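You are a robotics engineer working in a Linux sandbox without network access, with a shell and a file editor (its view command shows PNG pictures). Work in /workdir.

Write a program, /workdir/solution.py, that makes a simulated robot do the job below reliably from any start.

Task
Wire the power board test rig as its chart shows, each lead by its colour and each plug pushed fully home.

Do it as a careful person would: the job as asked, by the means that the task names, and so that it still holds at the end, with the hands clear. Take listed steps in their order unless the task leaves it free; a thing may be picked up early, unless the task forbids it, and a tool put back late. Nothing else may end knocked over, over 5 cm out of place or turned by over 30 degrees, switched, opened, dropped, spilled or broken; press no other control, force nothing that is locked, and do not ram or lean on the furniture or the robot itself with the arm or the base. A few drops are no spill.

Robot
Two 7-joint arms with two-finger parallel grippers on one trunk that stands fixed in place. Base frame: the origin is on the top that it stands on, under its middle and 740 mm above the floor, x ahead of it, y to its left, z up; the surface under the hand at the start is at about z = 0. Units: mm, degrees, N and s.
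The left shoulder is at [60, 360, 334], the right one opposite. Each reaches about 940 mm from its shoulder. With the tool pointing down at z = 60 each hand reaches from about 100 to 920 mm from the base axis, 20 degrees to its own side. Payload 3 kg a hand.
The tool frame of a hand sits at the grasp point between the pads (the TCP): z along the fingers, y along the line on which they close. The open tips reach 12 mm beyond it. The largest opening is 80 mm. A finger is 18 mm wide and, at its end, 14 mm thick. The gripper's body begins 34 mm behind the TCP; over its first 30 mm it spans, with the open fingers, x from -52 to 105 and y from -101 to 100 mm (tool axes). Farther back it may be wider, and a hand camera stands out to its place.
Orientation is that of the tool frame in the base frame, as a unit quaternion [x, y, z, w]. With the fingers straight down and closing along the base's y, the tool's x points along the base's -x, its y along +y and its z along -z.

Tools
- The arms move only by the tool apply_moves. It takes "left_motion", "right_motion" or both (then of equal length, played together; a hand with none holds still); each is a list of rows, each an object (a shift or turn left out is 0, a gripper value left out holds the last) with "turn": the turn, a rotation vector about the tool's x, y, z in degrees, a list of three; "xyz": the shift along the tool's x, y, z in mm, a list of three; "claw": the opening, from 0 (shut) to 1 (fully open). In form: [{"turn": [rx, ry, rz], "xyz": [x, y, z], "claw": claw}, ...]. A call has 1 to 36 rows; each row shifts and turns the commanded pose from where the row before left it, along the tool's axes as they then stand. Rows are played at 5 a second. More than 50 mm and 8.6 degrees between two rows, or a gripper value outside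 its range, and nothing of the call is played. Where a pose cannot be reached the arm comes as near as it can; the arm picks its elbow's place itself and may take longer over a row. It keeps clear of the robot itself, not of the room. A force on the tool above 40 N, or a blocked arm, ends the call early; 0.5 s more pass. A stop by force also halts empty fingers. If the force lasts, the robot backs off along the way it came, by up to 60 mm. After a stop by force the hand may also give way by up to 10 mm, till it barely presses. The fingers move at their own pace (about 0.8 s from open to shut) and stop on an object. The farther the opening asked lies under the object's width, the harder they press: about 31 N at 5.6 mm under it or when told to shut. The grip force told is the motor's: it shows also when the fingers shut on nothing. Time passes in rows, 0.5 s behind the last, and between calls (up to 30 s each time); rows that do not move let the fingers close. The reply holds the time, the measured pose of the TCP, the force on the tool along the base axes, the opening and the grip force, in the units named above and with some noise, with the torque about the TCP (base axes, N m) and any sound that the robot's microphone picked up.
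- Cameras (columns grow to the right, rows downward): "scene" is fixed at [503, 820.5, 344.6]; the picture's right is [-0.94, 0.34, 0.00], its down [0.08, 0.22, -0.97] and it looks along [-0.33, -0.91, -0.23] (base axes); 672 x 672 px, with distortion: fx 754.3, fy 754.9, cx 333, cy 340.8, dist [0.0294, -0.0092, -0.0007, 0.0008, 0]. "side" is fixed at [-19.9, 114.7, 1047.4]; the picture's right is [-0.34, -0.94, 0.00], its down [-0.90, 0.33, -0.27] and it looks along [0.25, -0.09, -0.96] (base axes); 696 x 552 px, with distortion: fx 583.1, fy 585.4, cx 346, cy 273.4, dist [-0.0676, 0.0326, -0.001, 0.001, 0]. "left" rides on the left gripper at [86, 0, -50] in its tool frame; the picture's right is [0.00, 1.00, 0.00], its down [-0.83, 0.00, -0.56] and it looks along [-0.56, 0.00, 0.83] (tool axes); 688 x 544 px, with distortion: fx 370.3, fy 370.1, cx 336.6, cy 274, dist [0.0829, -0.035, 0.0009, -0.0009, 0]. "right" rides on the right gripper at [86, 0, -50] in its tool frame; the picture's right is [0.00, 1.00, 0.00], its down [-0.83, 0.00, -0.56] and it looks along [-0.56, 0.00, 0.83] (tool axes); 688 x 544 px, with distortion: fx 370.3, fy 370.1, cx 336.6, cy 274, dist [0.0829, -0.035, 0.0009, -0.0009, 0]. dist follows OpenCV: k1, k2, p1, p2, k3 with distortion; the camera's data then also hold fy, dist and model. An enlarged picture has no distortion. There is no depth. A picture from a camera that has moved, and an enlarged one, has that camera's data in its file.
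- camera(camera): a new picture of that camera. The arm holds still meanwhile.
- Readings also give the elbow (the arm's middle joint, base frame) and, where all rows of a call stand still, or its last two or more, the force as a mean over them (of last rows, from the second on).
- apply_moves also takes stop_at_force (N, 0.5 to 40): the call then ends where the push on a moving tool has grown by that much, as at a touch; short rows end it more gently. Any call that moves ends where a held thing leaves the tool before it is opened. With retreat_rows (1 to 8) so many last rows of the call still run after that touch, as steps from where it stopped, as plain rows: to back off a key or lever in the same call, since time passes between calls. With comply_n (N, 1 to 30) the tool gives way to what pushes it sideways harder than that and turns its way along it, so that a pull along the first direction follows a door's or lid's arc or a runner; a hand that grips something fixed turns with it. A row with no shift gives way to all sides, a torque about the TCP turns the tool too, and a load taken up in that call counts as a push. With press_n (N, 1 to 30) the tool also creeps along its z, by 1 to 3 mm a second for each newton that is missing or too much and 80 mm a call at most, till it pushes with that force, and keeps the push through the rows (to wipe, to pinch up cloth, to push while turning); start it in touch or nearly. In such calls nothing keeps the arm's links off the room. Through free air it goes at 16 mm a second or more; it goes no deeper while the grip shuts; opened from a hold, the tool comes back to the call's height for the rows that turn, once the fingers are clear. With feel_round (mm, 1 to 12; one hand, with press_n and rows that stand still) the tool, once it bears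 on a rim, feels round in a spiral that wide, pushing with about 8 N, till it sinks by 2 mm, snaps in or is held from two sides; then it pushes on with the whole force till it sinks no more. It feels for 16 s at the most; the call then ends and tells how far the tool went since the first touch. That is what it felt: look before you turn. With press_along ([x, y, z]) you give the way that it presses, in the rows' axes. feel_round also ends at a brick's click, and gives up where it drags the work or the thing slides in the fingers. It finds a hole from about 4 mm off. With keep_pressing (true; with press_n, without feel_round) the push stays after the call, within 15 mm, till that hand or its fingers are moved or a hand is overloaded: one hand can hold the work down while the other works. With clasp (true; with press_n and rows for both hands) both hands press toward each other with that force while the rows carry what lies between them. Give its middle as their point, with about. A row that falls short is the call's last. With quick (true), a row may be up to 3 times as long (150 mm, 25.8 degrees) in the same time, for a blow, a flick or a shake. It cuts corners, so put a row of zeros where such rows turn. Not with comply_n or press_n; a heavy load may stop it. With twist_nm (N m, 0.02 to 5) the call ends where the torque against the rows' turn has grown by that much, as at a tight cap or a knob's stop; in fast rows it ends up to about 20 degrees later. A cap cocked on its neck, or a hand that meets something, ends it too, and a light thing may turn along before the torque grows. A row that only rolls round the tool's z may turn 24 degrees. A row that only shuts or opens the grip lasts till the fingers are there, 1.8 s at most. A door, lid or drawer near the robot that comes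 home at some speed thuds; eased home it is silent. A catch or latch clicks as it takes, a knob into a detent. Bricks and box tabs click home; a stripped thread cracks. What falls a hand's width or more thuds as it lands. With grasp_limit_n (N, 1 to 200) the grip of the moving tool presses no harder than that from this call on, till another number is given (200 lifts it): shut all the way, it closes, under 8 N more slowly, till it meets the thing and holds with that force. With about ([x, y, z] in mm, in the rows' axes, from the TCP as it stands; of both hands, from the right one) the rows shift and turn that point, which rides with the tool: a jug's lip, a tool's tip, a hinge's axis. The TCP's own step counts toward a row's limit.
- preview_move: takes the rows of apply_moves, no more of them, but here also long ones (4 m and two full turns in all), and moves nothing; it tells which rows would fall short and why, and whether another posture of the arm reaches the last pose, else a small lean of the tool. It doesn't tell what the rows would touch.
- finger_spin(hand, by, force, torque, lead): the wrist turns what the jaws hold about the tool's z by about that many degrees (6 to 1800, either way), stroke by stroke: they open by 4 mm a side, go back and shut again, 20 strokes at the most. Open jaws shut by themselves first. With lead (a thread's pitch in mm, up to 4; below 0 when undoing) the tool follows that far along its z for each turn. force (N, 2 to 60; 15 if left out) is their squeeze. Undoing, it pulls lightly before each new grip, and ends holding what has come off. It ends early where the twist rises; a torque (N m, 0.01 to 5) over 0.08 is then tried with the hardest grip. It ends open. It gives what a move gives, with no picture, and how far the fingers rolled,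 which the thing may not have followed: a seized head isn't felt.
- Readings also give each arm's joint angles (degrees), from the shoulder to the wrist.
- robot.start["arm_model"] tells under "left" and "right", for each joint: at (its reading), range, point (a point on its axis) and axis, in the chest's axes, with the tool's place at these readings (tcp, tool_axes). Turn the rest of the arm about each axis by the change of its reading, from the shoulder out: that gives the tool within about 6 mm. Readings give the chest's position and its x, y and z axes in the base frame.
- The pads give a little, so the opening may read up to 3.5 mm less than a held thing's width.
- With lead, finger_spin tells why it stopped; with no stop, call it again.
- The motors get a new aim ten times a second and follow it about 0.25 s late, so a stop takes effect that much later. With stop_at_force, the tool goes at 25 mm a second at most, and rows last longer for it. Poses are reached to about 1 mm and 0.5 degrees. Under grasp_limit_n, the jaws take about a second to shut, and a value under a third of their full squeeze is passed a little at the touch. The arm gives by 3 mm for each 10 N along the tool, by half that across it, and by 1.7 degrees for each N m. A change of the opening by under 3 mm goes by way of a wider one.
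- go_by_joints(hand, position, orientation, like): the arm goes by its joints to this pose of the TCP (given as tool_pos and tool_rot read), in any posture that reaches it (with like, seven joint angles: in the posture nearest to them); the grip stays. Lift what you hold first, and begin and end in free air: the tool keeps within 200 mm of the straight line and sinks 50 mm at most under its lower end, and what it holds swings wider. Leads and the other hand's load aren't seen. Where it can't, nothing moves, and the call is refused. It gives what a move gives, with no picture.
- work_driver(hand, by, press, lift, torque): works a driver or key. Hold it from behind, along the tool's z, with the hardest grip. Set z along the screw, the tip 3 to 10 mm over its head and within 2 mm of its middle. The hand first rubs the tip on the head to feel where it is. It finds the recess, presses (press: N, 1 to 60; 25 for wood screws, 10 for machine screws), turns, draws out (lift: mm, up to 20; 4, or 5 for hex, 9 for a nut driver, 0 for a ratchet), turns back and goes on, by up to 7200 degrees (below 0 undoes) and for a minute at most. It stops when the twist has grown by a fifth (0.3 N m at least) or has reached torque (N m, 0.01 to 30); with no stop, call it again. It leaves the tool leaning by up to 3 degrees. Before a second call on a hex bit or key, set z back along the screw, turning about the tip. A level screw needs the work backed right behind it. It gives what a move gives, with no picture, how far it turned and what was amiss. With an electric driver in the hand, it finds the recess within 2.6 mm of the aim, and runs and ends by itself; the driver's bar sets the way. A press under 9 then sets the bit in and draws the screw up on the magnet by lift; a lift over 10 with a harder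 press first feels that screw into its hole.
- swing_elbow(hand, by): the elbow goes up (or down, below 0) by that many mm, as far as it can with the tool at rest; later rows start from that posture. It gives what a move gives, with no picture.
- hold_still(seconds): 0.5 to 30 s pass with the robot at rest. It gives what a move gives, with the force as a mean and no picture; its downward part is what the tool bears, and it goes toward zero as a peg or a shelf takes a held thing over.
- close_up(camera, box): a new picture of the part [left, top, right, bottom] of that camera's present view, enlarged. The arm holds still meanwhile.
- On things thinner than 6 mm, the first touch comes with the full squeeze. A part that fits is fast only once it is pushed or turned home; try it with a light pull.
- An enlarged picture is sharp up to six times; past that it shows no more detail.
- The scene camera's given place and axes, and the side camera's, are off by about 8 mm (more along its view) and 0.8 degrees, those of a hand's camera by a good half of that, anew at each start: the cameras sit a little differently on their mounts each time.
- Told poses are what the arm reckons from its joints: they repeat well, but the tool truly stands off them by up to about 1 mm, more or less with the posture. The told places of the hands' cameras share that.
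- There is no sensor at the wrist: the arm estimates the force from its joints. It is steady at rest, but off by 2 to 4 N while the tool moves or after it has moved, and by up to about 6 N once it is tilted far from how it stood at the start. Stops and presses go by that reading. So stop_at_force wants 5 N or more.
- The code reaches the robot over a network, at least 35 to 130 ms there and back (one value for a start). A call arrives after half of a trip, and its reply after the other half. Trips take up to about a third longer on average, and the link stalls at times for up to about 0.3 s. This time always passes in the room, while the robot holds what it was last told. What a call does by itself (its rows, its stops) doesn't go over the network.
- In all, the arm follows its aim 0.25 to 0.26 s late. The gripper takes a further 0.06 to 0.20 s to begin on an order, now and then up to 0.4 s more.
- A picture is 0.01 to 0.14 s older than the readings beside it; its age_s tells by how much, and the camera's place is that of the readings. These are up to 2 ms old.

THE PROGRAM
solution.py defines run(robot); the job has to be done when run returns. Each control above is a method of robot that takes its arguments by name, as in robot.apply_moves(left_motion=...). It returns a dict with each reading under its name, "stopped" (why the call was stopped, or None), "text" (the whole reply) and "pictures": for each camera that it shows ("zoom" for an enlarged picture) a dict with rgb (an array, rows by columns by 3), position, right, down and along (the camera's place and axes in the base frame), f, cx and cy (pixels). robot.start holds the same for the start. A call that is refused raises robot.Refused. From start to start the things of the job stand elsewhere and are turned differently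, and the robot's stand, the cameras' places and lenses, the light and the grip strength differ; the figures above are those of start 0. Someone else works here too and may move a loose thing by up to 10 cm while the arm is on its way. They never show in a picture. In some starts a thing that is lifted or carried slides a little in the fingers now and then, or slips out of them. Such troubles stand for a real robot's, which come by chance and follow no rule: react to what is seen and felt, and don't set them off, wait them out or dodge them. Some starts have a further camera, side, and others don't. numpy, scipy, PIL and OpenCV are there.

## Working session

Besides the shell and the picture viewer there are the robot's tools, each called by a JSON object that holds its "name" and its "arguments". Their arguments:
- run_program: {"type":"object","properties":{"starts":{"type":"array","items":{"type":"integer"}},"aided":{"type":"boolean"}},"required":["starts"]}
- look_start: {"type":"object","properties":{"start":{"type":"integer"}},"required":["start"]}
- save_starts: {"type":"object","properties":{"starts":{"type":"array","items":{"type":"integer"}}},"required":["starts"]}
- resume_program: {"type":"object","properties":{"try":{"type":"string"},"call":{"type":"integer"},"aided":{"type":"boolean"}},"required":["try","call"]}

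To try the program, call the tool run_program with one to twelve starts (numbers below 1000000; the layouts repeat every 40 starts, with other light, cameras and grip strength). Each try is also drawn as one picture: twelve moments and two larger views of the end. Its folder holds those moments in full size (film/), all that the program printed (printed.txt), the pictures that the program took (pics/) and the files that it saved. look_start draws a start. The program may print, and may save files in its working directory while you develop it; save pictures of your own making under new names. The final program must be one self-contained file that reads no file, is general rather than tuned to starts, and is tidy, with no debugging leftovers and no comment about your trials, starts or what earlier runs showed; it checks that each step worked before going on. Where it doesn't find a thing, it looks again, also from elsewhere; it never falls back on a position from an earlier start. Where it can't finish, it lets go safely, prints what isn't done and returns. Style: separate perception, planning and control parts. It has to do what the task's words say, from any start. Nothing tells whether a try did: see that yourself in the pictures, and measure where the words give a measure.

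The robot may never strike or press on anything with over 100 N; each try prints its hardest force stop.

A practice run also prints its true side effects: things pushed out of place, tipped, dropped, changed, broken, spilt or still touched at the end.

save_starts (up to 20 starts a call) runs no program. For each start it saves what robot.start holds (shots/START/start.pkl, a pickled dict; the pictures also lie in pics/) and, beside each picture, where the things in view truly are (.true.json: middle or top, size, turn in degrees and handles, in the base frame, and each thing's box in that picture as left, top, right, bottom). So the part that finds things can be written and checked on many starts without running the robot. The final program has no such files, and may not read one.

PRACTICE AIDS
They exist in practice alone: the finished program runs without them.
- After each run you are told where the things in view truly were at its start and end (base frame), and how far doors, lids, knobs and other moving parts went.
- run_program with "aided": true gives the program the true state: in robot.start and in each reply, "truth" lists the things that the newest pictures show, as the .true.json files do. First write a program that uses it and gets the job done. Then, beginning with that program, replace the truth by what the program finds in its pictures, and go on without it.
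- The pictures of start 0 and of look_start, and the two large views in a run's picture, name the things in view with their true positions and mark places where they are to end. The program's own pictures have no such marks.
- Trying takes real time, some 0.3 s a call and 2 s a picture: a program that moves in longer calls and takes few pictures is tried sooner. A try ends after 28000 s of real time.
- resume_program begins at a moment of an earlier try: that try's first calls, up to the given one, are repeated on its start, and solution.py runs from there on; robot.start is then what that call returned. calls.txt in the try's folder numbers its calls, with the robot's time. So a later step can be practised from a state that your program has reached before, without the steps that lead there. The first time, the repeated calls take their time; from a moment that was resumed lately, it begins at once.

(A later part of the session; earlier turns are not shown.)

```bash
cd /workdir && cat src/g_arm.py src/h_routes.py
```

```text
# ======================================================================================
# Planning
# ======================================================================================

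# ---- The arms and the room -----------------------------------------------------------

# Spheres (x, y, z, radius) in the tool frame that cover the wrist, the hand and its camera.
WRIST_SPHERES = [(0, 0, -242, 52), (0, 0, -197, 50), (0, 0, -160, 46), (0, 0, -125, 46), (0, 62, -122, 30)]
HAND_SPHERES = ([(0, y, -78, 30) for y in (-75, -38, 0, 38, 75)]
                + [(x, y, -43, 9) for x in (-12, 12) for y in np.linspace(-93, 93, 11)]
                + [(-47, y, z, 6) for y in (-11, 11) for z in (-50, -76)]
                + [(89, 0, -66, 19), (58, 0, -80, 10)])
FINGER_SPHERES = [(x, side * y, z, 3) for x in (-6, 6) for side in (-1, 1) for y, z in ((19, 2), (29, -27))]
TOOL_SPHERES = np.array(WRIST_SPHERES + HAND_SPHERES + FINGER_SPHERES, float)
UPPER_ARM, FOREARM, WRIST = slice(0, 5), slice(7, 11), slice(13, 20)    # indices into Arm.spheres
HAND = slice(-len(HAND_SPHERES + FINGER_SPHERES), None)


class Arm:
    """Kinematics of one arm. Postures q come in arrays with one row of joint angles each."""

    def __init__(self, name, model, chest, chest_axes):
        self.name = name
        self.limits = np.array(model["range"], float)
        self.reference = np.array(model["at"], float)
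        self.points = np.array(model["point"]) @ chest_axes + chest
        self.axes = unit(np.array(model["axis"]) @ chest_axes)
        self.tcp = np.array(model["tcp"]) @ chest_axes + chest
        self.tool = Rotation.from_matrix((np.array(model["tool_axes"]) @ chest_axes).T).as_matrix()
        self.skew = np.array([np.cross(np.eye(3), axis) for axis in self.axes])

    def frames(self, q):
        """The tool's place and axes, and each joint's point and axis."""
        angle = np.radians(np.atleast_2d(q) - self.reference)[..., None, None]
        joints = np.eye(3) + np.sin(angle) * self.skew + (1 - np.cos(angle)) * (self.skew @ self.skew)
        turned = np.broadcast_to(np.eye(3), (len(angle), 3, 3))
        shift = np.zeros((len(angle), 3))
        points, axes = [], []
        for j in range(7):
            points.append(turned @ self.points[j] + shift)
            axes.append(turned @ self.axes[j])
            turned = turned @ joints[:, j]
            shift = points[-1] - turned @ self.points[j]
        return turned @ self.tcp + shift, turned @ self.tool, np.stack(points, 1), np.stack(axes, 1)

    def solve(self, q, position, axes=None, steps=4):
        """Moves the joints as little as possible to a tool pose, as the robot's own control does.

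        Without axes only the place is held. Also returns what is left of the error, in mm.
        """
        lever = 300.0
        q = np.array(np.atleast_2d(q), float)
        for _ in range(steps):
            at, tool, points, joint_axes = self.frames(q)
            error = (position - at) / lever
            jacobian = np.cross(joint_axes, at[:, None] - points) / lever
            if axes is not None:
                twist = Rotation.from_matrix(axes @ tool.transpose(0, 2, 1)).as_rotvec()
                error = np.concatenate([error, twist], 1)
                jacobian = np.concatenate([jacobian, joint_axes], 2)
            normal = jacobian.transpose(0, 2, 1) @ jacobian + 1e-4 * np.eye(error.shape[1])
            change = (jacobian @ np.linalg.solve(normal, error[..., None]))[..., 0]
            change *= np.minimum(1, 0.5 / np.maximum(np.abs(change).max(1, keepdims=True), 1e-9))
            q = np.clip(q + np.degrees(change), *self.limits.T)
        return q, np.linalg.norm(error, axis=1) * lever

    def postures(self, position, axes, tries=120):
        """A spread of the ordinary postures that reach a tool pose: none with the shoulder turned over."""
        seeds = np.random.default_rng(0).uniform((-90, -30, -90, 100, -150, -10, -190), (90, 60, 90, 165, 150, 110, 100),
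                                                 (tries, 7))
        q, error = self.solve(seeds, position, axes, steps=22)
        q = q[(error < 0.5) & np.all(np.abs(q[:, :3]) < (125, 75, 125), 1)]
        return q[np.unique(np.round(q / 14), axis=0, return_index=True)[1]]

    def joint_margin(self, q):
        return np.minimum(q - self.limits[:, 0], self.limits[:, 1] - q).min(-1)

    def base_distance(self, points):
        foot = self.points[0] * (1, 1, 0)
        return reduce(np.minimum, [segment_distance(points, foot, self.points[0]) - 66,
                                   segment_distance(points, foot - 95 * X_AXIS + 50 * UP, foot) - 74,
                                   box_distance(points, foot - (160, 97, 50), foot + (40, 97, 30))])

    def spheres(self, q):
        at, tool, points, axes = self.frames(q)
        shoulder, elbow, wrist = points[:, 1], points[:, 3], points[:, 5]
        forearm = axes[:, 4] * np.sign(np.sum(axes[:, 4] * (wrist - elbow), 1))[:, None]
        links = [(shoulder + k * axes[:, 1], 62) for k in (-60, 60)]
        links += [(shoulder + k * (points[:, 2] - shoulder), 62) for k in (0.35, 0.6, 0.85)]
        links += [(elbow + k * axes[:, 3], 58) for k in (-50, 50)]
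        links += [(wrist - k * forearm, 60) for k in (370, 300, 230)]
        links += [(wrist - k * forearm + side * axes[:, 5], 38) for k, side in ((170, 60), (115, 78), (65, 85))]
        links += [(wrist + 65 * axes[:, 5], 55), (wrist, 55)]
        centres = np.concatenate([np.stack([centre for centre, _ in links], 1),
                                  at[:, None] + TOOL_SPHERES[:, :3] @ tool.transpose(0, 2, 1)], 1)
        return centres, np.concatenate([[radius for _, radius in links], TOOL_SPHERES[:, 3]])


def box_distance(points, low, high):
    x, y, z = (np.maximum(low[k] - points[..., k], points[..., k] - high[k]) for k in range(3))
    outside = np.sqrt(np.maximum(x, 0) ** 2 + np.maximum(y, 0) ** 2 + np.maximum(z, 0) ** 2)
    return outside + np.minimum(np.maximum(np.maximum(x, y), z), 0)


def segment_distance(points, start, end):
    offset, span = points - np.asarray(start, float), np.subtract(end, start, dtype=float)
    along = np.clip(offset @ span / (span @ span), 0, 1)
    return np.sqrt((offset - along[..., None] * span) ** 2 @ np.ones(3))


def trunk_distance(points):
    """The distance to the robot's trunk, with its bracket and its camera post."""
    return reduce(np.minimum, [segment_distance(points, (0, 0, -50), (0, 0, 20)) - 62,
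                               box_distance(points, (-106, -28, 60), (88, 28, 117)),
                               segment_distance(points, (-9, 0, 107), (-200, 0, 1020)) - 25])


def sphere_gaps(centres, radii, other_centres, other_radii):
    """For each sphere, the gap to the nearest of the others."""
    square = (np.sum(centres ** 2, -1)[..., None] + np.sum(other_centres ** 2, -1)[..., None, :]
              - 2 * centres @ np.swapaxes(other_centres, -1, -2))
    return (np.sqrt(np.maximum(square, 0)) - other_radii).min(-1) - radii


class Room:
    """What the arms must keep clear of. The rig's parts are placed from its sockets."""

    def __init__(self, arms):
        self.arms = arms
        self.resting = {}                       # each arm's posture while the other one works
        self.plugged = []                       # the sockets that hold a plug
        self.row_x, self.left_y, self.right_y = 300.0, 400.0, -230.0    # a wide berth till the rig is seen

    def place_rig(self, sockets):
        self.row_x, self.left_y, self.right_y = sockets[:, 0].mean(), sockets[0, 1] + 33, sockets[-1, 1] - 31

    @property
    def front_x(self):
        return self.row_x - 19

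    def case_distance(self, points):
        return box_distance(points, (self.front_x, self.right_y, -99), (self.row_x + 108, self.left_y, PANEL_Z))

    def furniture_distance(self, points, in_transit):
        x, z = points[..., 0] - self.row_x, points[..., 2]
        displays = np.maximum(
            box_distance(points, (self.row_x + 55, self.right_y, 0), (self.row_x + 108, self.left_y, 100)),
            (55 - x) * 0.84 + (z - PANEL_Z) * 0.54)
        chart = np.maximum((122 - x) * 0.955 + z * 0.296, z - 275)
        gaps = [z, self.case_distance(points), displays, chart, 320 - x, points[..., 1] - (self.right_y - 290)]
        for socket in self.plugged:
            gaps.append(segment_distance(points, socket, socket + 34 * UP) - PLUG_RADIUS)
        if in_transit:
            gaps.append(z - 30)
            for socket in self.plugged:
                gaps.append(box_distance(points, socket - (50, 70, 50), socket + (30, 70, 45)))
        return reduce(np.minimum, gaps)

    def robot_distance(self, points):
        return reduce(np.minimum, [arm.base_distance(points) for arm in self.arms.values()], trunk_distance(points))

    def solid_distance(self, points):
        """The distance to the fixed things that can hide a part of the table."""
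        return np.minimum(self.case_distance(points), self.robot_distance(points))

    def robot_gaps(self, arm, centres, radii):
        """Each sphere's gap to the trunk, to both arms' bases, to the other arm and to its own arm."""
        gaps = trunk_distance(centres) - radii
        for other in self.arms.values():
            first = FOREARM.start if other is arm else 0
            gaps[:, first:] = np.minimum(gaps, other.base_distance(centres) - radii)[:, first:]
            if other is not arm:
                other_centres, other_radii = other.spheres(self.resting[other.name])
                gaps = np.minimum(gaps, sphere_gaps(centres, radii, other_centres[0], other_radii) - 10)
        for part, own in ((slice(WRIST.start, None), UPPER_ARM), (HAND, slice(FOREARM.start, WRIST.start))):
            gaps[:, part] = np.minimum(gaps[:, part], sphere_gaps(centres[:, part], radii[part],
                                                                  centres[:, own], radii[own]))
        return gaps

    def furniture_safety(self, centres, radii, in_transit):
        wanted = np.full(len(radii), 30.0)
        wanted[HAND] = 20.0 if in_transit else 6.0
        return ((self.furniture_distance(centres, in_transit) - radii) / wanted).min(1)

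    def safety(self, arm, q, in_transit=False):
        """1 where a posture has ample room in every respect, down to 0 at a touch or a joint's limit."""
        q = np.atleast_2d(q)
        centres, radii = arm.spheres(q)
        body = self.robot_gaps(arm, centres, radii).min(1)
        inside = -box_distance(centres[:, -1], (-100, -600, -100), (700, 600, 650))
        return np.min([self.furniture_safety(centres, radii, in_transit), (body - 6) / 24, inside / 30,
                       arm.joint_margin(q) / 10, np.ones(len(q))], 0)

    def tool_safety(self, positions, axes):
        """The same for tool poses alone, whichever arm is to take them."""
        centres, radii = positions[:, None] + TOOL_SPHERES[:, :3] @ axes.transpose(0, 2, 1), TOOL_SPHERES[:, 3]
        body = (self.robot_distance(centres) - radii).min(1)
        return np.minimum(self.furniture_safety(centres, radii, False), (body - 6) / 24)


# ---- Routes --------------------------------------------------------------------------
# A tool pose is written as a key: x, y, z, heading, lean. The heading is the compass direction
# of the hand's camera side. With a lean over 0 that side is low and the fingers point away from it.

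SAFE = 0.35                                     # the least safety that a route may have


def key_at(position, heading, lean):
    return np.array([*position, heading, lean], float)


def shifted(key, shift):
    return key + np.concatenate([shift, np.zeros(np.shape(shift)[:-1] + (2,))], -1)


def attitude(key):
    key = np.asarray(key, float)
    return Rotation.from_euler("ZY", key[..., 3:], degrees=True).as_matrix() @ axes_from(-UP, X_AXIS)


def trace(route, length=30.0, angle=7.5):
    """Splits a route (keys along the first axis, possibly in batches) into short steps."""
    steps = []
    for start, end in zip(route[:-1], route[1:]):
        change = end - start
        count = max(np.linalg.norm(change[..., :3], axis=-1).max() / length,
                    np.linalg.norm(change[..., 3:], axis=-1).max() / angle)
        count = max(1, int(np.ceil(count)))
        steps += [start + change * k / count for k in range(1, count + 1)]
    return steps


def rehearse(room, arm, q, route):
    """Plays routes from the postures q, one of each per row. Gives the least safety met, and the last postures."""
    q = np.array(np.atleast_2d(q), float)
    route = [np.broadcast_to(key, (len(q), 5)) for key in route]
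    least = np.ones(len(q))
    for key in trace(route, 35.0, 9.0):
        alive = np.flatnonzero(least > 0)
        if not len(alive):
            break
        moved, error = arm.solve(q[alive], key[alive, :3], attitude(key[alive]), steps=3)
        swing = np.abs(moved - q[alive]).max(1)
        least[alive] = np.min([least[alive], room.safety(arm, moved), (45 - swing) / 15, 2 - error], 0)
        q[alive] = moved
    return least, q


def safe_postures(room, arm, key, in_transit=True):
    """Postures at a key, with their safety; those that are like the arm's present one come first."""
    present = room.resting[arm.name]
    nearest, error = arm.solve(present, key[:3], attitude(key), steps=20)
    q = np.concatenate([nearest[error < 0.5], arm.postures(key[:3], attitude(key))])
    if not len(q):
        return q, np.zeros(0)
    safety = room.safety(arm, q, in_transit)
    order = np.argsort(np.abs(q - present).sum(1) / 600 - safety)
    order = order[safety[order] > SAFE]
    return q[order], safety[order]


def find_way(room, arm, goal):
    """Postures through which the empty hand can go from where it is to the goal, or None."""
    start = room.resting[arm.name]
    needed = min(0.8, room.safety(arm, [start, goal], True).min() - 0.1)

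    def clear(a, b):
        count = 2 + int(np.abs(b - a).max() / 4)
        return room.safety(arm, np.linspace(a, b, count), True).min() >= needed

    if clear(start, goal):
        return [goal]
    random = np.random.default_rng(0)
    trees = ([(start, None)], [(goal, None)])
    for attempt in range(1500):
        grown, other = trees[attempt % 2], trees[1 - attempt % 2]
        aim = start + (goal - start) * random.random(7) + random.normal(0, 15 + attempt / 25, 7)
        parent = min(grown, key=lambda node: np.sum((node[0] - aim) ** 2))
        aim = parent[0] + (aim - parent[0]) * min(1, 60 / np.abs(aim - parent[0]).max())
        if not clear(parent[0], aim):
            continue
        grown.append((aim, parent))
        mate = min(other, key=lambda node: np.sum((node[0] - aim) ** 2))
        if clear(aim, mate[0]):
            way = branch(grown[-1])[::-1] + branch(mate)
            return shortened(way if attempt % 2 == 0 else way[::-1], clear)[1:]
    return None


def branch(node):
    return [node[0]] + (branch(node[1]) if node[1] else [])


def shortened(way, clear):
    for far in range(len(way) - 1, 0, -1):
        if far == 1 or clear(way[0], way[far]):
            return [way[0]] + shortened(way[far:], clear)
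    return way


def viewpoint(target, heading, lean, distance):
    """The key from which the hand's camera looks at a target."""
    axes = attitude(key_at(target, heading, lean))
    return key_at(target - axes @ (CAMERA_AT + distance * CAMERA_AXES[:, 2]), heading, lean)
```

```bash
cd /workdir && cat src/i_plans.py src/m_control.py dev.py e1.py load.py ds.py
```

```text
# ---- Plugging in ---------------------------------------------------------------------
# The hand takes a lying plug from above, with its camera over the cable. It sets the pin against the
# front of an instrument and rolls the plug upright between the loosened pads; then it pushes it home.

GRASP_BACK = 21.0                               # from the barrel's front to the middle of the pads
WALL_HEADING, WALL_LEAN = 180.0, -10.0          # the tool's attitude at the instrument's front
LAST_SLANT = 4.0                                # how far from upright the front can bring a plug
LIFT = 50.0 * UP


@dataclass
class Tether:
    """Where a plug's cable runs to, and how far from there the hand may take the plug."""
    anchor: np.ndarray
    reach: float = np.inf

    def allows(self, route):
        distances = np.linalg.norm(np.array(route)[..., :3] - self.anchor, axis=-1)
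        return distances.max(0) <= np.maximum(self.reach, distances[0] + 5)

    def winding(self, route):
        """The most that the cable, which leaves on the camera's side, gets wound round the fingers."""
        steps = np.array([route[0], *trace(route)])
        winding = steps[..., 3] - np.unwrap(bearing(self.anchor - steps[..., :3]), period=360, axis=0)
        return np.abs(winding - winding[0] + wrapped(winding[0])).max(0)


@dataclass
class Plan:
    hand: str
    posture: np.ndarray                         # at the first key of the approach
    approach: list                              # two keys to look from, and the grasp
    carry: list                                 # from the lifted grasp on
    merit: float


def grasp_key(point, heading, lean, depth):
    """The key at which the ends of the pads lie round a point and reach by depth under it."""
    key = key_at(point, heading, lean)
    fingers = attitude(key)[:, 2]
    height = 12 * -fingers[2] + 9 * abs(np.sin(np.radians(lean))) - depth
    return shifted(key, fingers * height / fingers[2])


def approach_keys(room, grasp):
    """Two keys from which to look at what is to be grasped, the first on the roomier side; and the grasp."""
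    sides = shifted(grasp, 115 * UP + 55 * compass(grasp[3] + np.array([90, -90])))
    roomier = np.argmax(room.tool_safety(sides[:, :3], attitude(sides)).clip(max=2) - np.abs(sides[:, 0] - 260) / 1000)
    return [sides[roomier], shifted(grasp, 85 * UP), grasp]


def hinge_of(held):
    """The point between the pads that a held plug (given in the tool frame) turns about, and its pin's reach."""
    back = held.front[0] / held.direction[0]
    return held.point(back) * (1, 0, 1), back + PIN_LENGTH


def pivot_keys(held, wall, heading, count):
    """Keys that bring a held plug upright with its pin on a wall (a point of it), and the plug as then held."""
    hinge, reach = hinge_of(held)
    axes = attitude(key_at(wall, heading, WALL_LEAN))
    slants = np.linspace(np.degrees(np.arccos(-(axes @ held.direction)[2])), LAST_SLANT, count)
    keys = []
    for slant, height in zip(np.radians(slants), np.linspace(22, 33, count)):
        direction = np.array([np.sin(slant), 0, -np.cos(slant)])
        tip = np.array([wall[0] - PIN_RADIUS, wall[1], height])
        keys.append(key_at(tip - (reach - PIN_RADIUS) * direction - axes @ hinge, heading, WALL_LEAN))
    return keys, Plug(hinge + (reach - PIN_LENGTH) * direction @ axes, direction @ axes)


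def seated_key(held, socket, heading):
    """The tool's key with the held plug upright and home in the socket."""
    key = key_at(socket, heading, np.degrees(np.arctan2(held.direction[0], held.direction[2])))
    return shifted(key, -attitude(key) @ held.front)


def socket_route(start, seated):
    """From the end of the pivot to just over the socket, clear of the plugs in the row."""
    over = shifted(seated, (PIN_LENGTH + 8) * UP)
    raised = np.array([start[0] - 6, start[1], over[2], *start[3:]])
    if abs(over[1] - start[1]) < 15:
        return [raised, over]
    return [shifted(raised, -35 * X_AXIS), shifted(over, -60 * X_AXIS), over]


def way_out(seated):
    return [shifted(seated, 45 * UP), shifted(seated, 130 * UP - 30 * X_AXIS)]


def carry_routes(start, end, count):
    """Routes from start to end: straight ones first, then random ones that swing wide and turn either way."""
    random = np.random.default_rng(1)
    wide = (np.arange(count) >= count // 6)[:, None]
    turn_by = wrapped(end[3] - start[3])
    ends = np.tile(end, (count, 1))
    ends[:, 3] = start[3] + turn_by - 360 * np.sign(turn_by) * (abs(turn_by) > 100) * (random.random(count) < 0.5)
    route = [np.tile(start, (count, 1))]
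    for share in (0.3, 0.7):
        key = start + (ends - start) * np.clip(share + wide * random.uniform(-0.6, 0.6, (count, 5)), 0, 1)
        key[:, :3] += wide * random.uniform((-40, -30, 0), (70, 30, 50), (count, 3))
        key[:, 0] = np.minimum(key[:, 0], end[0] - 25)
        route.append(key)
    return [*route, ends]


def best_carry(room, arm, postures, start, onward, tether, count=90):
    """The best route from start to the first of the onward keys, from which the rest of them can be played too.

    Gives the index of the posture that it begins with, the route and its merit; or None.
    """
    route = carry_routes(start, onward[0], count)
    length = np.linalg.norm(np.diff(np.array(route)[..., :3], axis=0), axis=-1).sum(0)
    merit = -length / 2000 - np.maximum(tether.winding(route) - 140, 0) / 200
    chosen = np.flatnonzero(tether.allows(route))
    if not len(chosen):
        return None
    index = np.arange(len(chosen)) % len(postures)
    route = [key[chosen] for key in route]
    safety, _ = rehearse(room, arm, postures[index], route + [route[-1] + key - onward[0] for key in onward[1:]])
    merit = np.where(safety > SAFE, np.minimum(safety, 0.8) + merit[chosen], -np.inf)
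    best = np.argmax(merit)
    return (index[best], [key[best] for key in route], merit[best]) if safety[best] > SAFE else None


def plugging_keys(held, wall, socket):
    """The keys from above the wall to the socket and out again, in outline."""
    pivot, upright = pivot_keys(held, wall, WALL_HEADING, 3)
    seated = seated_key(upright, socket, WALL_HEADING)
    before = shifted(pivot[0], -14 * X_AXIS)
    return [shifted(before, 35 * UP), before, *pivot, *socket_route(pivot[-1], seated), seated, *way_out(seated)]


def plan_with(room, arm, grasp, onward, tether):
    """A plan for one arm to take hold at a grasp and go on through the onward keys, or None."""
    if room.tool_safety(grasp[None, :3], attitude(grasp[None]))[0] < SAFE:
        return None
    approach = approach_keys(room, grasp)
    arrivals, _ = safe_postures(room, arm, approach[0])
    if not len(arrivals):
        return None
    safety, lifted = rehearse(room, arm, arrivals, [*approach, shifted(grasp, LIFT)])
    fit = np.flatnonzero(safety > max(SAFE, min(safety.max() - 0.2, 0.7)))[:7]
    carry = len(fit) and best_carry(room, arm, lifted[fit], shifted(grasp, LIFT), onward, tether)
    if not carry:
        return None
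    index, route, merit = carry
    return Plan(arm.name, arrivals[fit[index]], approach, route, merit + min(safety[fit[index]], 0.8) - 0.8)


def plug_grasp(plug, lean):
    """The key for taking a lying plug, and the plug as then held."""
    grasp = grasp_key(plug.point(GRASP_BACK), bearing(-plug.direction), lean, 4.0)
    return grasp, plug.in_frame(grasp[:3], attitude(grasp))


def plan_plugging(room, plug, wall, socket, tether):
    """The best plan to take a lying plug to a socket by way of the wall, or None."""
    plans = []
    for lean in (0, 10, -10):
        grasp, held = plug_grasp(plug, lean)
        onward = plugging_keys(held, wall, socket)
        plans += filter(None, (plan_with(room, arm, grasp, onward, tether) for arm in room.arms.values()))
        if any(plan.merit > 0.45 for plan in plans):
            break
    return max(plans, key=lambda plan: plan.merit, default=None)


# ======================================================================================
# Control
# ======================================================================================

class Setback(Exception):
    """A step did not work out; the job takes stock and tries again."""


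class Link:
    """The robot's controls, with its latest readings."""

    def __init__(self, robot):
        self.robot = robot
        self.readings = dict(robot.start)

    def call(self, control, **arguments):
        try:
            reply = getattr(self.robot, control)(**arguments)
        except self.robot.Refused as refusal:
            raise Setback(f"{control} was refused: {refusal}") from refusal
        self.readings.update(reply)
        return reply


class Hand:
    """One arm with its gripper and its camera."""

    def __init__(self, link, room, name):
        self.link, self.room, self.name = link, room, name
        self.arm = room.arms[name]
        self.mount = np.zeros(6)
        room.resting[name] = self.reading("joint angles")

    def reading(self, what):
        return np.array(self.link.readings[f"{self.name}_{what}"], float)

    @property
    def position(self):
        return self.reading("tool_pos")

    @property
    def axes(self):
        return Rotation.from_quat(self.reading("tool_rot")).as_matrix()

    @property
    def key(self):
        axes = self.axes
        heading = bearing(axes[:, 1]) + 90
        return key_at(self.position, heading, np.degrees(np.arctan2(-axes[:, 2] @ compass(heading), -axes[2, 2])))

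    def call(self, control, **arguments):
        reply = self.link.call(control, **arguments)
        self.room.resting[self.name] = self.reading("joint angles")
        return reply

    def play(self, rows, **options):
        """Plays rows till one is stopped; gives the last reply."""
        for first in range(0, len(rows), 36):
            reply = self.call("apply_moves", **{f"{self.name}_motion": rows[first:first + 36]}, **options)
            if reply["stopped"]:
                break
        return reply

    def rows_along(self, route, length):
        position, axes = self.position, self.axes
        start = self.key
        start[3] = route[0][3] + wrapped(start[3] - route[0][3])
        rows = []
        for key in trace([start, *route], length):
            turned = Rotation.from_matrix(axes.T @ attitude(key)).as_rotvec(degrees=True)
            rows.append({"xyz": (axes.T @ (key[:3] - position)).tolist(), "turn": turned.tolist()})
            position, axes = key[:3], attitude(key)
        return rows

    def follow(self, *route, length=30.0, **options):
        """Takes the tool through the keys of a route, and makes sure that it got to the end."""
        reply = self.play(self.rows_along(route, length), **options)
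        if reply["stopped"]:
            raise Setback(f"the {self.name} hand was {reply['stopped']}")
        if np.linalg.norm(self.position - route[-1][:3]) > 8:
            raise Setback(f"the {self.name} hand fell short of its aim")

    def travel(self, goal):
        """Takes the empty hand to a posture through free air."""
        way = find_way(self.room, self.arm, goal)
        if way is None:
            raise Setback(f"the {self.name} arm finds no way")
        for stop in way:
            start = self.room.resting[self.name]
            count = int(np.ceil(np.abs(stop - start).max() / 70))
            for q in np.linspace(start, stop, count + 1)[1:]:
                at, tool = self.arm.frames(q)[:2]
                reply = self.call("go_by_joints", hand=self.name, position=at[0].tolist(), like=q.tolist(),
                                  orientation=Rotation.from_matrix(tool[0]).as_quat().tolist())
                if reply["stopped"]:
                    raise Setback(f"the {self.name} hand was {reply['stopped']}")

    def travel_to(self, key):
        postures, _ = safe_postures(self.room, self.arm, key)
        if not len(postures):
            raise Setback(f"the {self.name} arm has no safe posture at {key.round()}")
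        self.travel(postures[0])

    def open_to(self, width):
        self.play([{"claw": width / 80}])

    def look(self, box=None):
        if box is None:
            return View(self.link.call("camera", camera=self.name)["pictures"][self.name], self.mount)
        return View(self.link.call("close_up", camera=self.name, box=box)["pictures"]["zoom"], self.mount)

# ---- development only
import builtins, pickle, time as _time
np.set_printoptions(precision=1, suppress=True, linewidth=200)
_log=open('log.txt','a')
def print(*a): _log.write(' '.join(str(v) for v in a)+'\n'); _log.flush()
def make_arms(st):
    if 'arm_model' not in st: st=pickle.load(open('/workdir/shots/0/start.pkl','rb'))
    return {h:Arm(h,st['arm_model'][h],np.array(st['chest position']),np.array(st['chest axes'])) for h in HANDS}
_call=Link.call
def _logged(self,control,**k):
    self.n=getattr(self,'n',0)+1; t=_time.time()
    try: o=_call(self,control,**k)
    except Setback as e: print('  #%d'%self.n,control,'REFUSED',e,k); raise
    h=k.get('hand') or k.get('camera') or ('left' if 'left_motion' in k else 'right')
    if control in('camera','close_up'): print('  #%d'%self.n,control,h,'dt %.1f'%(_time.time()-t)); return o
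    ex={a:b for a,b in k.items() if a in('stop_at_force','press_n','feel_round')}
    print('  #%d'%self.n,control,h,len(k.get(h+'_motion',[])),ex or '',o[h+'_tool_pos'],'q',np.round(o[h+'_joint angles']).astype(int),('dq',np.array(o[h+'_joint angles'])-k['like']) if 'like' in k else '','F',o[h+'_ft_force'],'w',o[h+'_opening'],o.get('heard',''),(o['stopped'] or '')[:90],'t',o['clock'],'dt %.1f'%(_time.time()-t))
    return o
Link.call=_logged
def true_plugs(o,c):
    T=o['truth']; T=T if isinstance(T,list) else T['things']
    return [t for t in T if t['name']==c+' banana plug']
def snap(hand,name,box=None):
    o=hand.link.call('camera',camera=hand.name) if box is None else hand.link.call('close_up',camera=hand.name,box=box)
    o=dict(o); o['tool']=(hand.position,hand.axes); o['mount']=hand.mount; pickle.dump(o,open(name+'.pkl','wb')); return o
import traceback
def guarded(f):
    def run(robot):
        try: f(robot)
        except Exception: print(traceback.format_exc()); builtins.print('EXC',traceback.format_exc().splitlines()[-1])
    return run
@guarded
def run(robot):
    link=Link(robot); room=Room(make_arms(robot.start)); H={h:Hand(link,room,h) for h in HANDS}
    for h,hand in H.items():
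        k=hand.key; k[2]=400; k2=k.copy(); k2[0]=450; hand.follow(k,k2,length=48)
    for h,hand in H.items(): hand.travel_to(key_at([330,400*HANDS[h],420],180,0))
    centre=np.array([330,0,PANEL_Z])
    for h,hand in H.items():
        views=[]
        hand.travel_to(viewpoint(centre,180,-15,450)); o=snap(hand,f'{h}0'); views.append(View(o['pictures'][h]))
        r=find_rings(views[0]); centre=(r.max(0)+r.min(0))/2; print(len(r),centre)
        keys=[viewpoint(centre,*v) for v in [(135,-20,380),(180,-40,410),(225,-20,380)]]+[key_at([centre[0]+50,centre[1],380],180,0)]
        if h=='left': room.place_rig(r)
        for i,k in enumerate(keys):
            hand.travel_to(k); o=snap(hand,f'{h}{i+1}'); views.append(View(o['pictures'][h]))
        t=_time.time(); c=calibrate(views); print('CAL',h,c and (c[0].round(2).tolist(),c[1].T),_time.time()-t)
        hand.mount,S=c; room.place_rig(S); pickle.dump(c,open(f'cal_{h}.pkl','wb'))
        hand.open_to(20)
        for i,y in enumerate((150,-180)):
            hand.travel_to(viewpoint(np.array([room.front_x-115,y,0]),180,-35,380)); snap(hand,f'{h}s{i}')
        hand.travel_to(key_at([330,400*HANDS[h],420],180,0))
import glob,pickle,time,sys
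for f in sorted(glob.glob('/workdir/src/[a-z]_*.py')): exec(compile(open(f).read(),f,'exec'))
np.set_printoptions(precision=2, suppress=True, linewidth=190)
def load_arms(s=0):
    st=pickle.load(open(f'/workdir/shots/{s}/start.pkl','rb'))
    return {h:Arm(h,st['arm_model'][h],np.array(st['chest position']),np.array(st['chest axes'])) for h in HANDS}
SY=np.array([232.3,188.2,110,65.8,-5.3,-43.4,-81.4,-119.5,-190.5,-234.6])
def mksock(x,dy): return np.c_[np.full(10,x),SY+dy,np.full(10,42.3)]
def why(room,arm,q,in_transit=False):
    q=np.atleast_2d(q); c,r=arm.spheres(q); wanted=np.full(len(r),30.0); wanted[HAND]=20 if in_transit else 6
    nm=['up']*5+['elb']*2+['fore']*6+['wr']*7+['body']*27+['box']*4+['cam']*2+['fing']*8
    T={}
    f=((room.furniture_distance(c,in_transit)-r)/wanted)[0]; T['furn:'+nm[f.argmin()]]=f.min()
    g=((trunk_distance(c)-r)[0]-6)/24; T['trunk:'+nm[g.argmin()]]=g.min()
    for o in room.arms.values():
        g=((o.base_distance(c)-r)[0]-6)/24
        if o is arm: g[:FOREARM.start]=9
        T[('own' if o is arm else 'other')+'base:'+nm[g.argmin()]]=g.min()
        if o is not arm:
            oc,orr=o.spheres(room.resting[o.name]); g=(sphere_gaps(c,r,oc[0],orr)[0]-16)/24; T['otherarm:'+nm[g.argmin()]]=g.min()
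    T['self']=(room.robot_gaps(arm,c,r).min()-6)/24+1e-6
    m=np.minimum(q-arm.limits[:,0],arm.limits[:,1]-q)[0]/10; T['j%d'%(m.argmin()+1)]=m.min()
    k=min(T,key=T.get); return '%s %.2f'%(k,T[k])
def why_key(room,arm,key,in_transit=False):
    q=arm.postures(key[:3],attitude(key))
    if not len(q): return 'noIK'
    return why(room,arm,q[room.safety(arm,q,in_transit).argmax()],in_transit)
def parked_room():
    arms=load_arms(); room=Room(arms)
    for h in HANDS:
        k=key_at([330,340*HANDS[h],470],180,0); room.resting[h]=arms[h].solve(arms[h].reference,k[:3],attitude(k),steps=20)[0][0]
    return room
def walk(room,arm,q,route):
    q=np.atleast_2d(q)
    for n,(a,b) in enumerate(zip(route[:-1],route[1:])):
        for key in trace([a,b],35,9):
            q,e=arm.solve(q,key[:3],attitude(key),steps=3)
            if room.safety(arm,q)[0]<SAFE or e[0]>1.6: return f'leg {n}/{len(route)-1} key {key.round()} q {q[0].round()} {why(room,arm,q)} e {e[0]:.1f}'
    return 'ok'
from load import *
import glob
from truth import truth
def pk(f): return pickle.load(open(f,'rb'))
RUNS=sorted(glob.glob('runs/01[56]_start*'))
def views(d,h,names):
    m,S=pk(f'{d}/cal_{h}.pkl'); return [View(pk(f'{d}/{h}{n}.pkl')['pictures'][h],m) for n in names],S
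def start_of(d): return int(d.split('start')[1])
```

```bash
cd /workdir && cat t.py t2.py t3.py truth.py vw.py mont.py; ls runs/012_start0 runs/012_start0/* | head -60; cat runs/012_start0/printed.txt | head -60
```

```text
from ds import *
from mont import mont
ims=[]; arms=load_arms(); room=Room(arms)
pal=np.array([[255,0,0],[255,200,0],[0,200,0],[0,0,255],[0,0,0]])
for d in RUNS:
  for h in HANDS:
    V,S=views(d,h,['s0','s1']); room.place_rig(S); T=truth(start_of(d)); t0=time.time()
    grid=level_grid((-70,room.front_x+1),(-470,450),PLUG_RADIUS,MAP_STEP)
    sights=[Sight(v,grid,room.solid_distance) for v in V]; t1=time.time()
    sv=Survey(sights,COLOURS); out=''
    for c in COLOURS:
        C=np.array([t['centre'] for t in T if t['name']==c+' banana plug'])
        out+=f' {c[:3]}:'+' '.join('%.2f/%.0f'%(p.score,np.linalg.norm((C-p.point(7))[:,:2],axis=1).min()) for p in sv.plugs[c])
    print(d[9:],h[0],out,'%.1f %.1f'%(t1-t0,time.time()-t1))
    if h=='left':
        im=np.clip(255-np.dstack([sv.maps[c] for c in COLOURS])@(255-pal),0,255); im[~(sights[0].clear|sights[1].clear)]=190; ims.append(im.astype(np.uint8)[::-1,::-1])
from ds import *
room=parked_room(); arms=room.arms
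W={'red': [0, 2], 'yellow': [3, 4], 'green': [7, 9], 'blue': [6, 8], 'black': [1, 5]}
for d in RUNS:
    V,S=views(d,'left',['s0','s1']); room.place_rig(S)
    grid=level_grid((-70,room.front_x+1),(-470,450),PLUG_RADIUS,MAP_STEP)
    sv=Survey([Sight(v,grid,room.solid_distance) for v in V],COLOURS); print(d,S[0])
    for c in COLOURS:
        P=sorted(sv.plugs[c][:2],key=lambda p:-p.front[1])
        for i,p in enumerate(P):
            s=S[W[c][i]]; t0=time.time()
            pl=plan_plugging(room,p,s-19.5*X_AXIS,s,Tether(P[1-i].front))
            if pl: continue
            g,held=plug_grasp(p,0); A=approach_keys(room,g); O=plugging_keys(held,s-19.5*X_AXIS,s)
            print(f'  {c[:3]} ({p.front[0]:4.0f},{p.front[1]:4.0f},{bearing(p.direction):4.0f})',*[f'| {h[0]}: {why_key(room,a,A[0],True)}, {why_key(room,a,g)}, {why_key(room,a,O[1])}' for h,a in arms.items()])
from ds import *
room=parked_room(); arms=room.arms
for (x,dy),(px,py,psi),i in [((358,-50),(267,-245,-100),9),((357,-100),(254,-344,-90),9),((307,50),(145,210,90),0),((307,50),(132,-112,-90),2),((307,50),(229,249,90),1)]:
    S=mksock(x,dy); room.place_rig(S); s=S[i]; p=Plug(np.array([px,py,5.5]),compass(psi))
    g,held=plug_grasp(p,0); A=approach_keys(room,g); O=plugging_keys(held,s-19.5*X_AXIS,s); print(p,s)
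    for h,a in arms.items():
        Q,_=safe_postures(room,a,A[0])
        sh=(g[3]+wrapped(180-g[3])-180)*np.array([0,0,0,1,0])
        for q in Q[:4]: print('  ',h,q.round(),walk(room,a,q,A+[shifted(g,LIFT)]+[k+sh for k in O]))
import json,glob
def truth(s):
    T={}
    for f in glob.glob(f'shots/{s}/pics/*.true.json'):
        for t in json.load(open(f))['things']:
            T[(t['name'],tuple(t['centre']))]=t
    return list(T.values())
if __name__=='__main__':
    names=set()
    for s in range(30):
        T=truth(s)
        out=f'{s:2d} '
        for c in 'red yellow black blue green'.split():
            out+=c[:3]+':'+' '.join('%d,%d,%d/%d'%(*t['centre'],t['tilt']) for t in T if t['name']==c+' banana plug').replace('/90','')+'  '
        out+=str([(t['centre'],t['yaw']) for t in T if t['name']=='wiring chart'])
        print(out)
        names|={t['name'] for t in T}
    print(names)
import sys,pickle,cv2,numpy as np
from mont import mont
d=sys.argv[1]; cols=int(sys.argv[2]); ims=[]
for n in sys.argv[3:]:
    if n.endswith('.png'): ims.append(cv2.imread(f'{d}/{n}')[...,::-1])
    else: ims.append(list(pickle.load(open(f'{d}/{n}.pkl','rb'))['pictures'].values())[0]['rgb'])
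mont(ims,cols,'v/a.png',labels=sys.argv[3:])
import pickle,sys,numpy as np,cv2
def mont(ims,cols,name,scale=1.0,labels=None):
    h=max(i.shape[0] for i in ims);w=max(i.shape[1] for i in ims)
    rows=(len(ims)+cols-1)//cols
    M=np.zeros((rows*h,cols*w,3),np.uint8)
    for k,i in enumerate(ims):
        i=i.copy()
        if labels: cv2.putText(i,str(labels[k]),(5,25),0,0.9,(255,0,255),2)
        M[k//cols*h:k//cols*h+i.shape[0],k%cols*w:k%cols*w+i.shape[1]]=i
    if scale!=1: M=cv2.resize(M,None,fx=scale,fy=scale,interpolation=cv2.INTER_AREA)
    cv2.imwrite(name,M[...,::-1])
if __name__=='__main__':
    D=[pickle.load(open(f'shots/{s}/start.pkl','rb')) for s in range(30)]
    for s,d in enumerate(D):
        print(s,list(d['pictures']),d['left_tool_pos'],d['right_tool_pos'],d['left_tool_rot'],d['chest position'],d['pictures']['scene']['position'],d['pictures']['scene']['rgb'].shape,d['pictures']['left']['rgb'].shape,d['pictures']['left']['f'], d['pictures'].get('side',{}).get('position'))
    for j in range(0,30,6):
        mont([d['pictures']['side']['rgb'] for d in D[j:j+6]],3,f'v/side{j}.png',labels=range(j,j+6))
        mont([d['pictures']['scene']['rgb'] for d in D[j:j+6]],3,f'v/scene{j}.png',labels=range(j,j+6))
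runs/012_start0/a.pkl
runs/012_start0/b.pkl
runs/012_start0/c.pkl
runs/012_start0/calls.txt
runs/012_start0/d.pkl
runs/012_start0/e.pkl
runs/012_start0/f0.pkl
runs/012_start0/f1.pkl
runs/012_start0/f2.pkl
runs/012_start0/f3.pkl
runs/012_start0/f4.pkl
runs/012_start0/f5.pkl
runs/012_start0/f6.pkl
runs/012_start0/film.png
runs/012_start0/g.pkl
runs/012_start0/log.txt
runs/012_start0/printed.txt
runs/012_start0/solution.py

runs/012_start0:
a.pkl
b.pkl
c.pkl
calls.txt
d.pkl
e.pkl
f0.pkl
f1.pkl
f2.pkl
f3.pkl
f4.pkl
f5.pkl
f6.pkl
film
film.png
g.pkl
log.txt
pics
printed.txt
solution.py

runs/012_start0/film:
00_0s.png
01_6s.png
02_12s.png
03_12s.png
04_18s.png
05_24s.png
06_30s.png
07_36s.png
08_43s.png
09_43s.png
10_50s.png
11_55s.png

runs/012_start0/pics:
000_left.json
000_left.png
000_right.json
000_right.png
```

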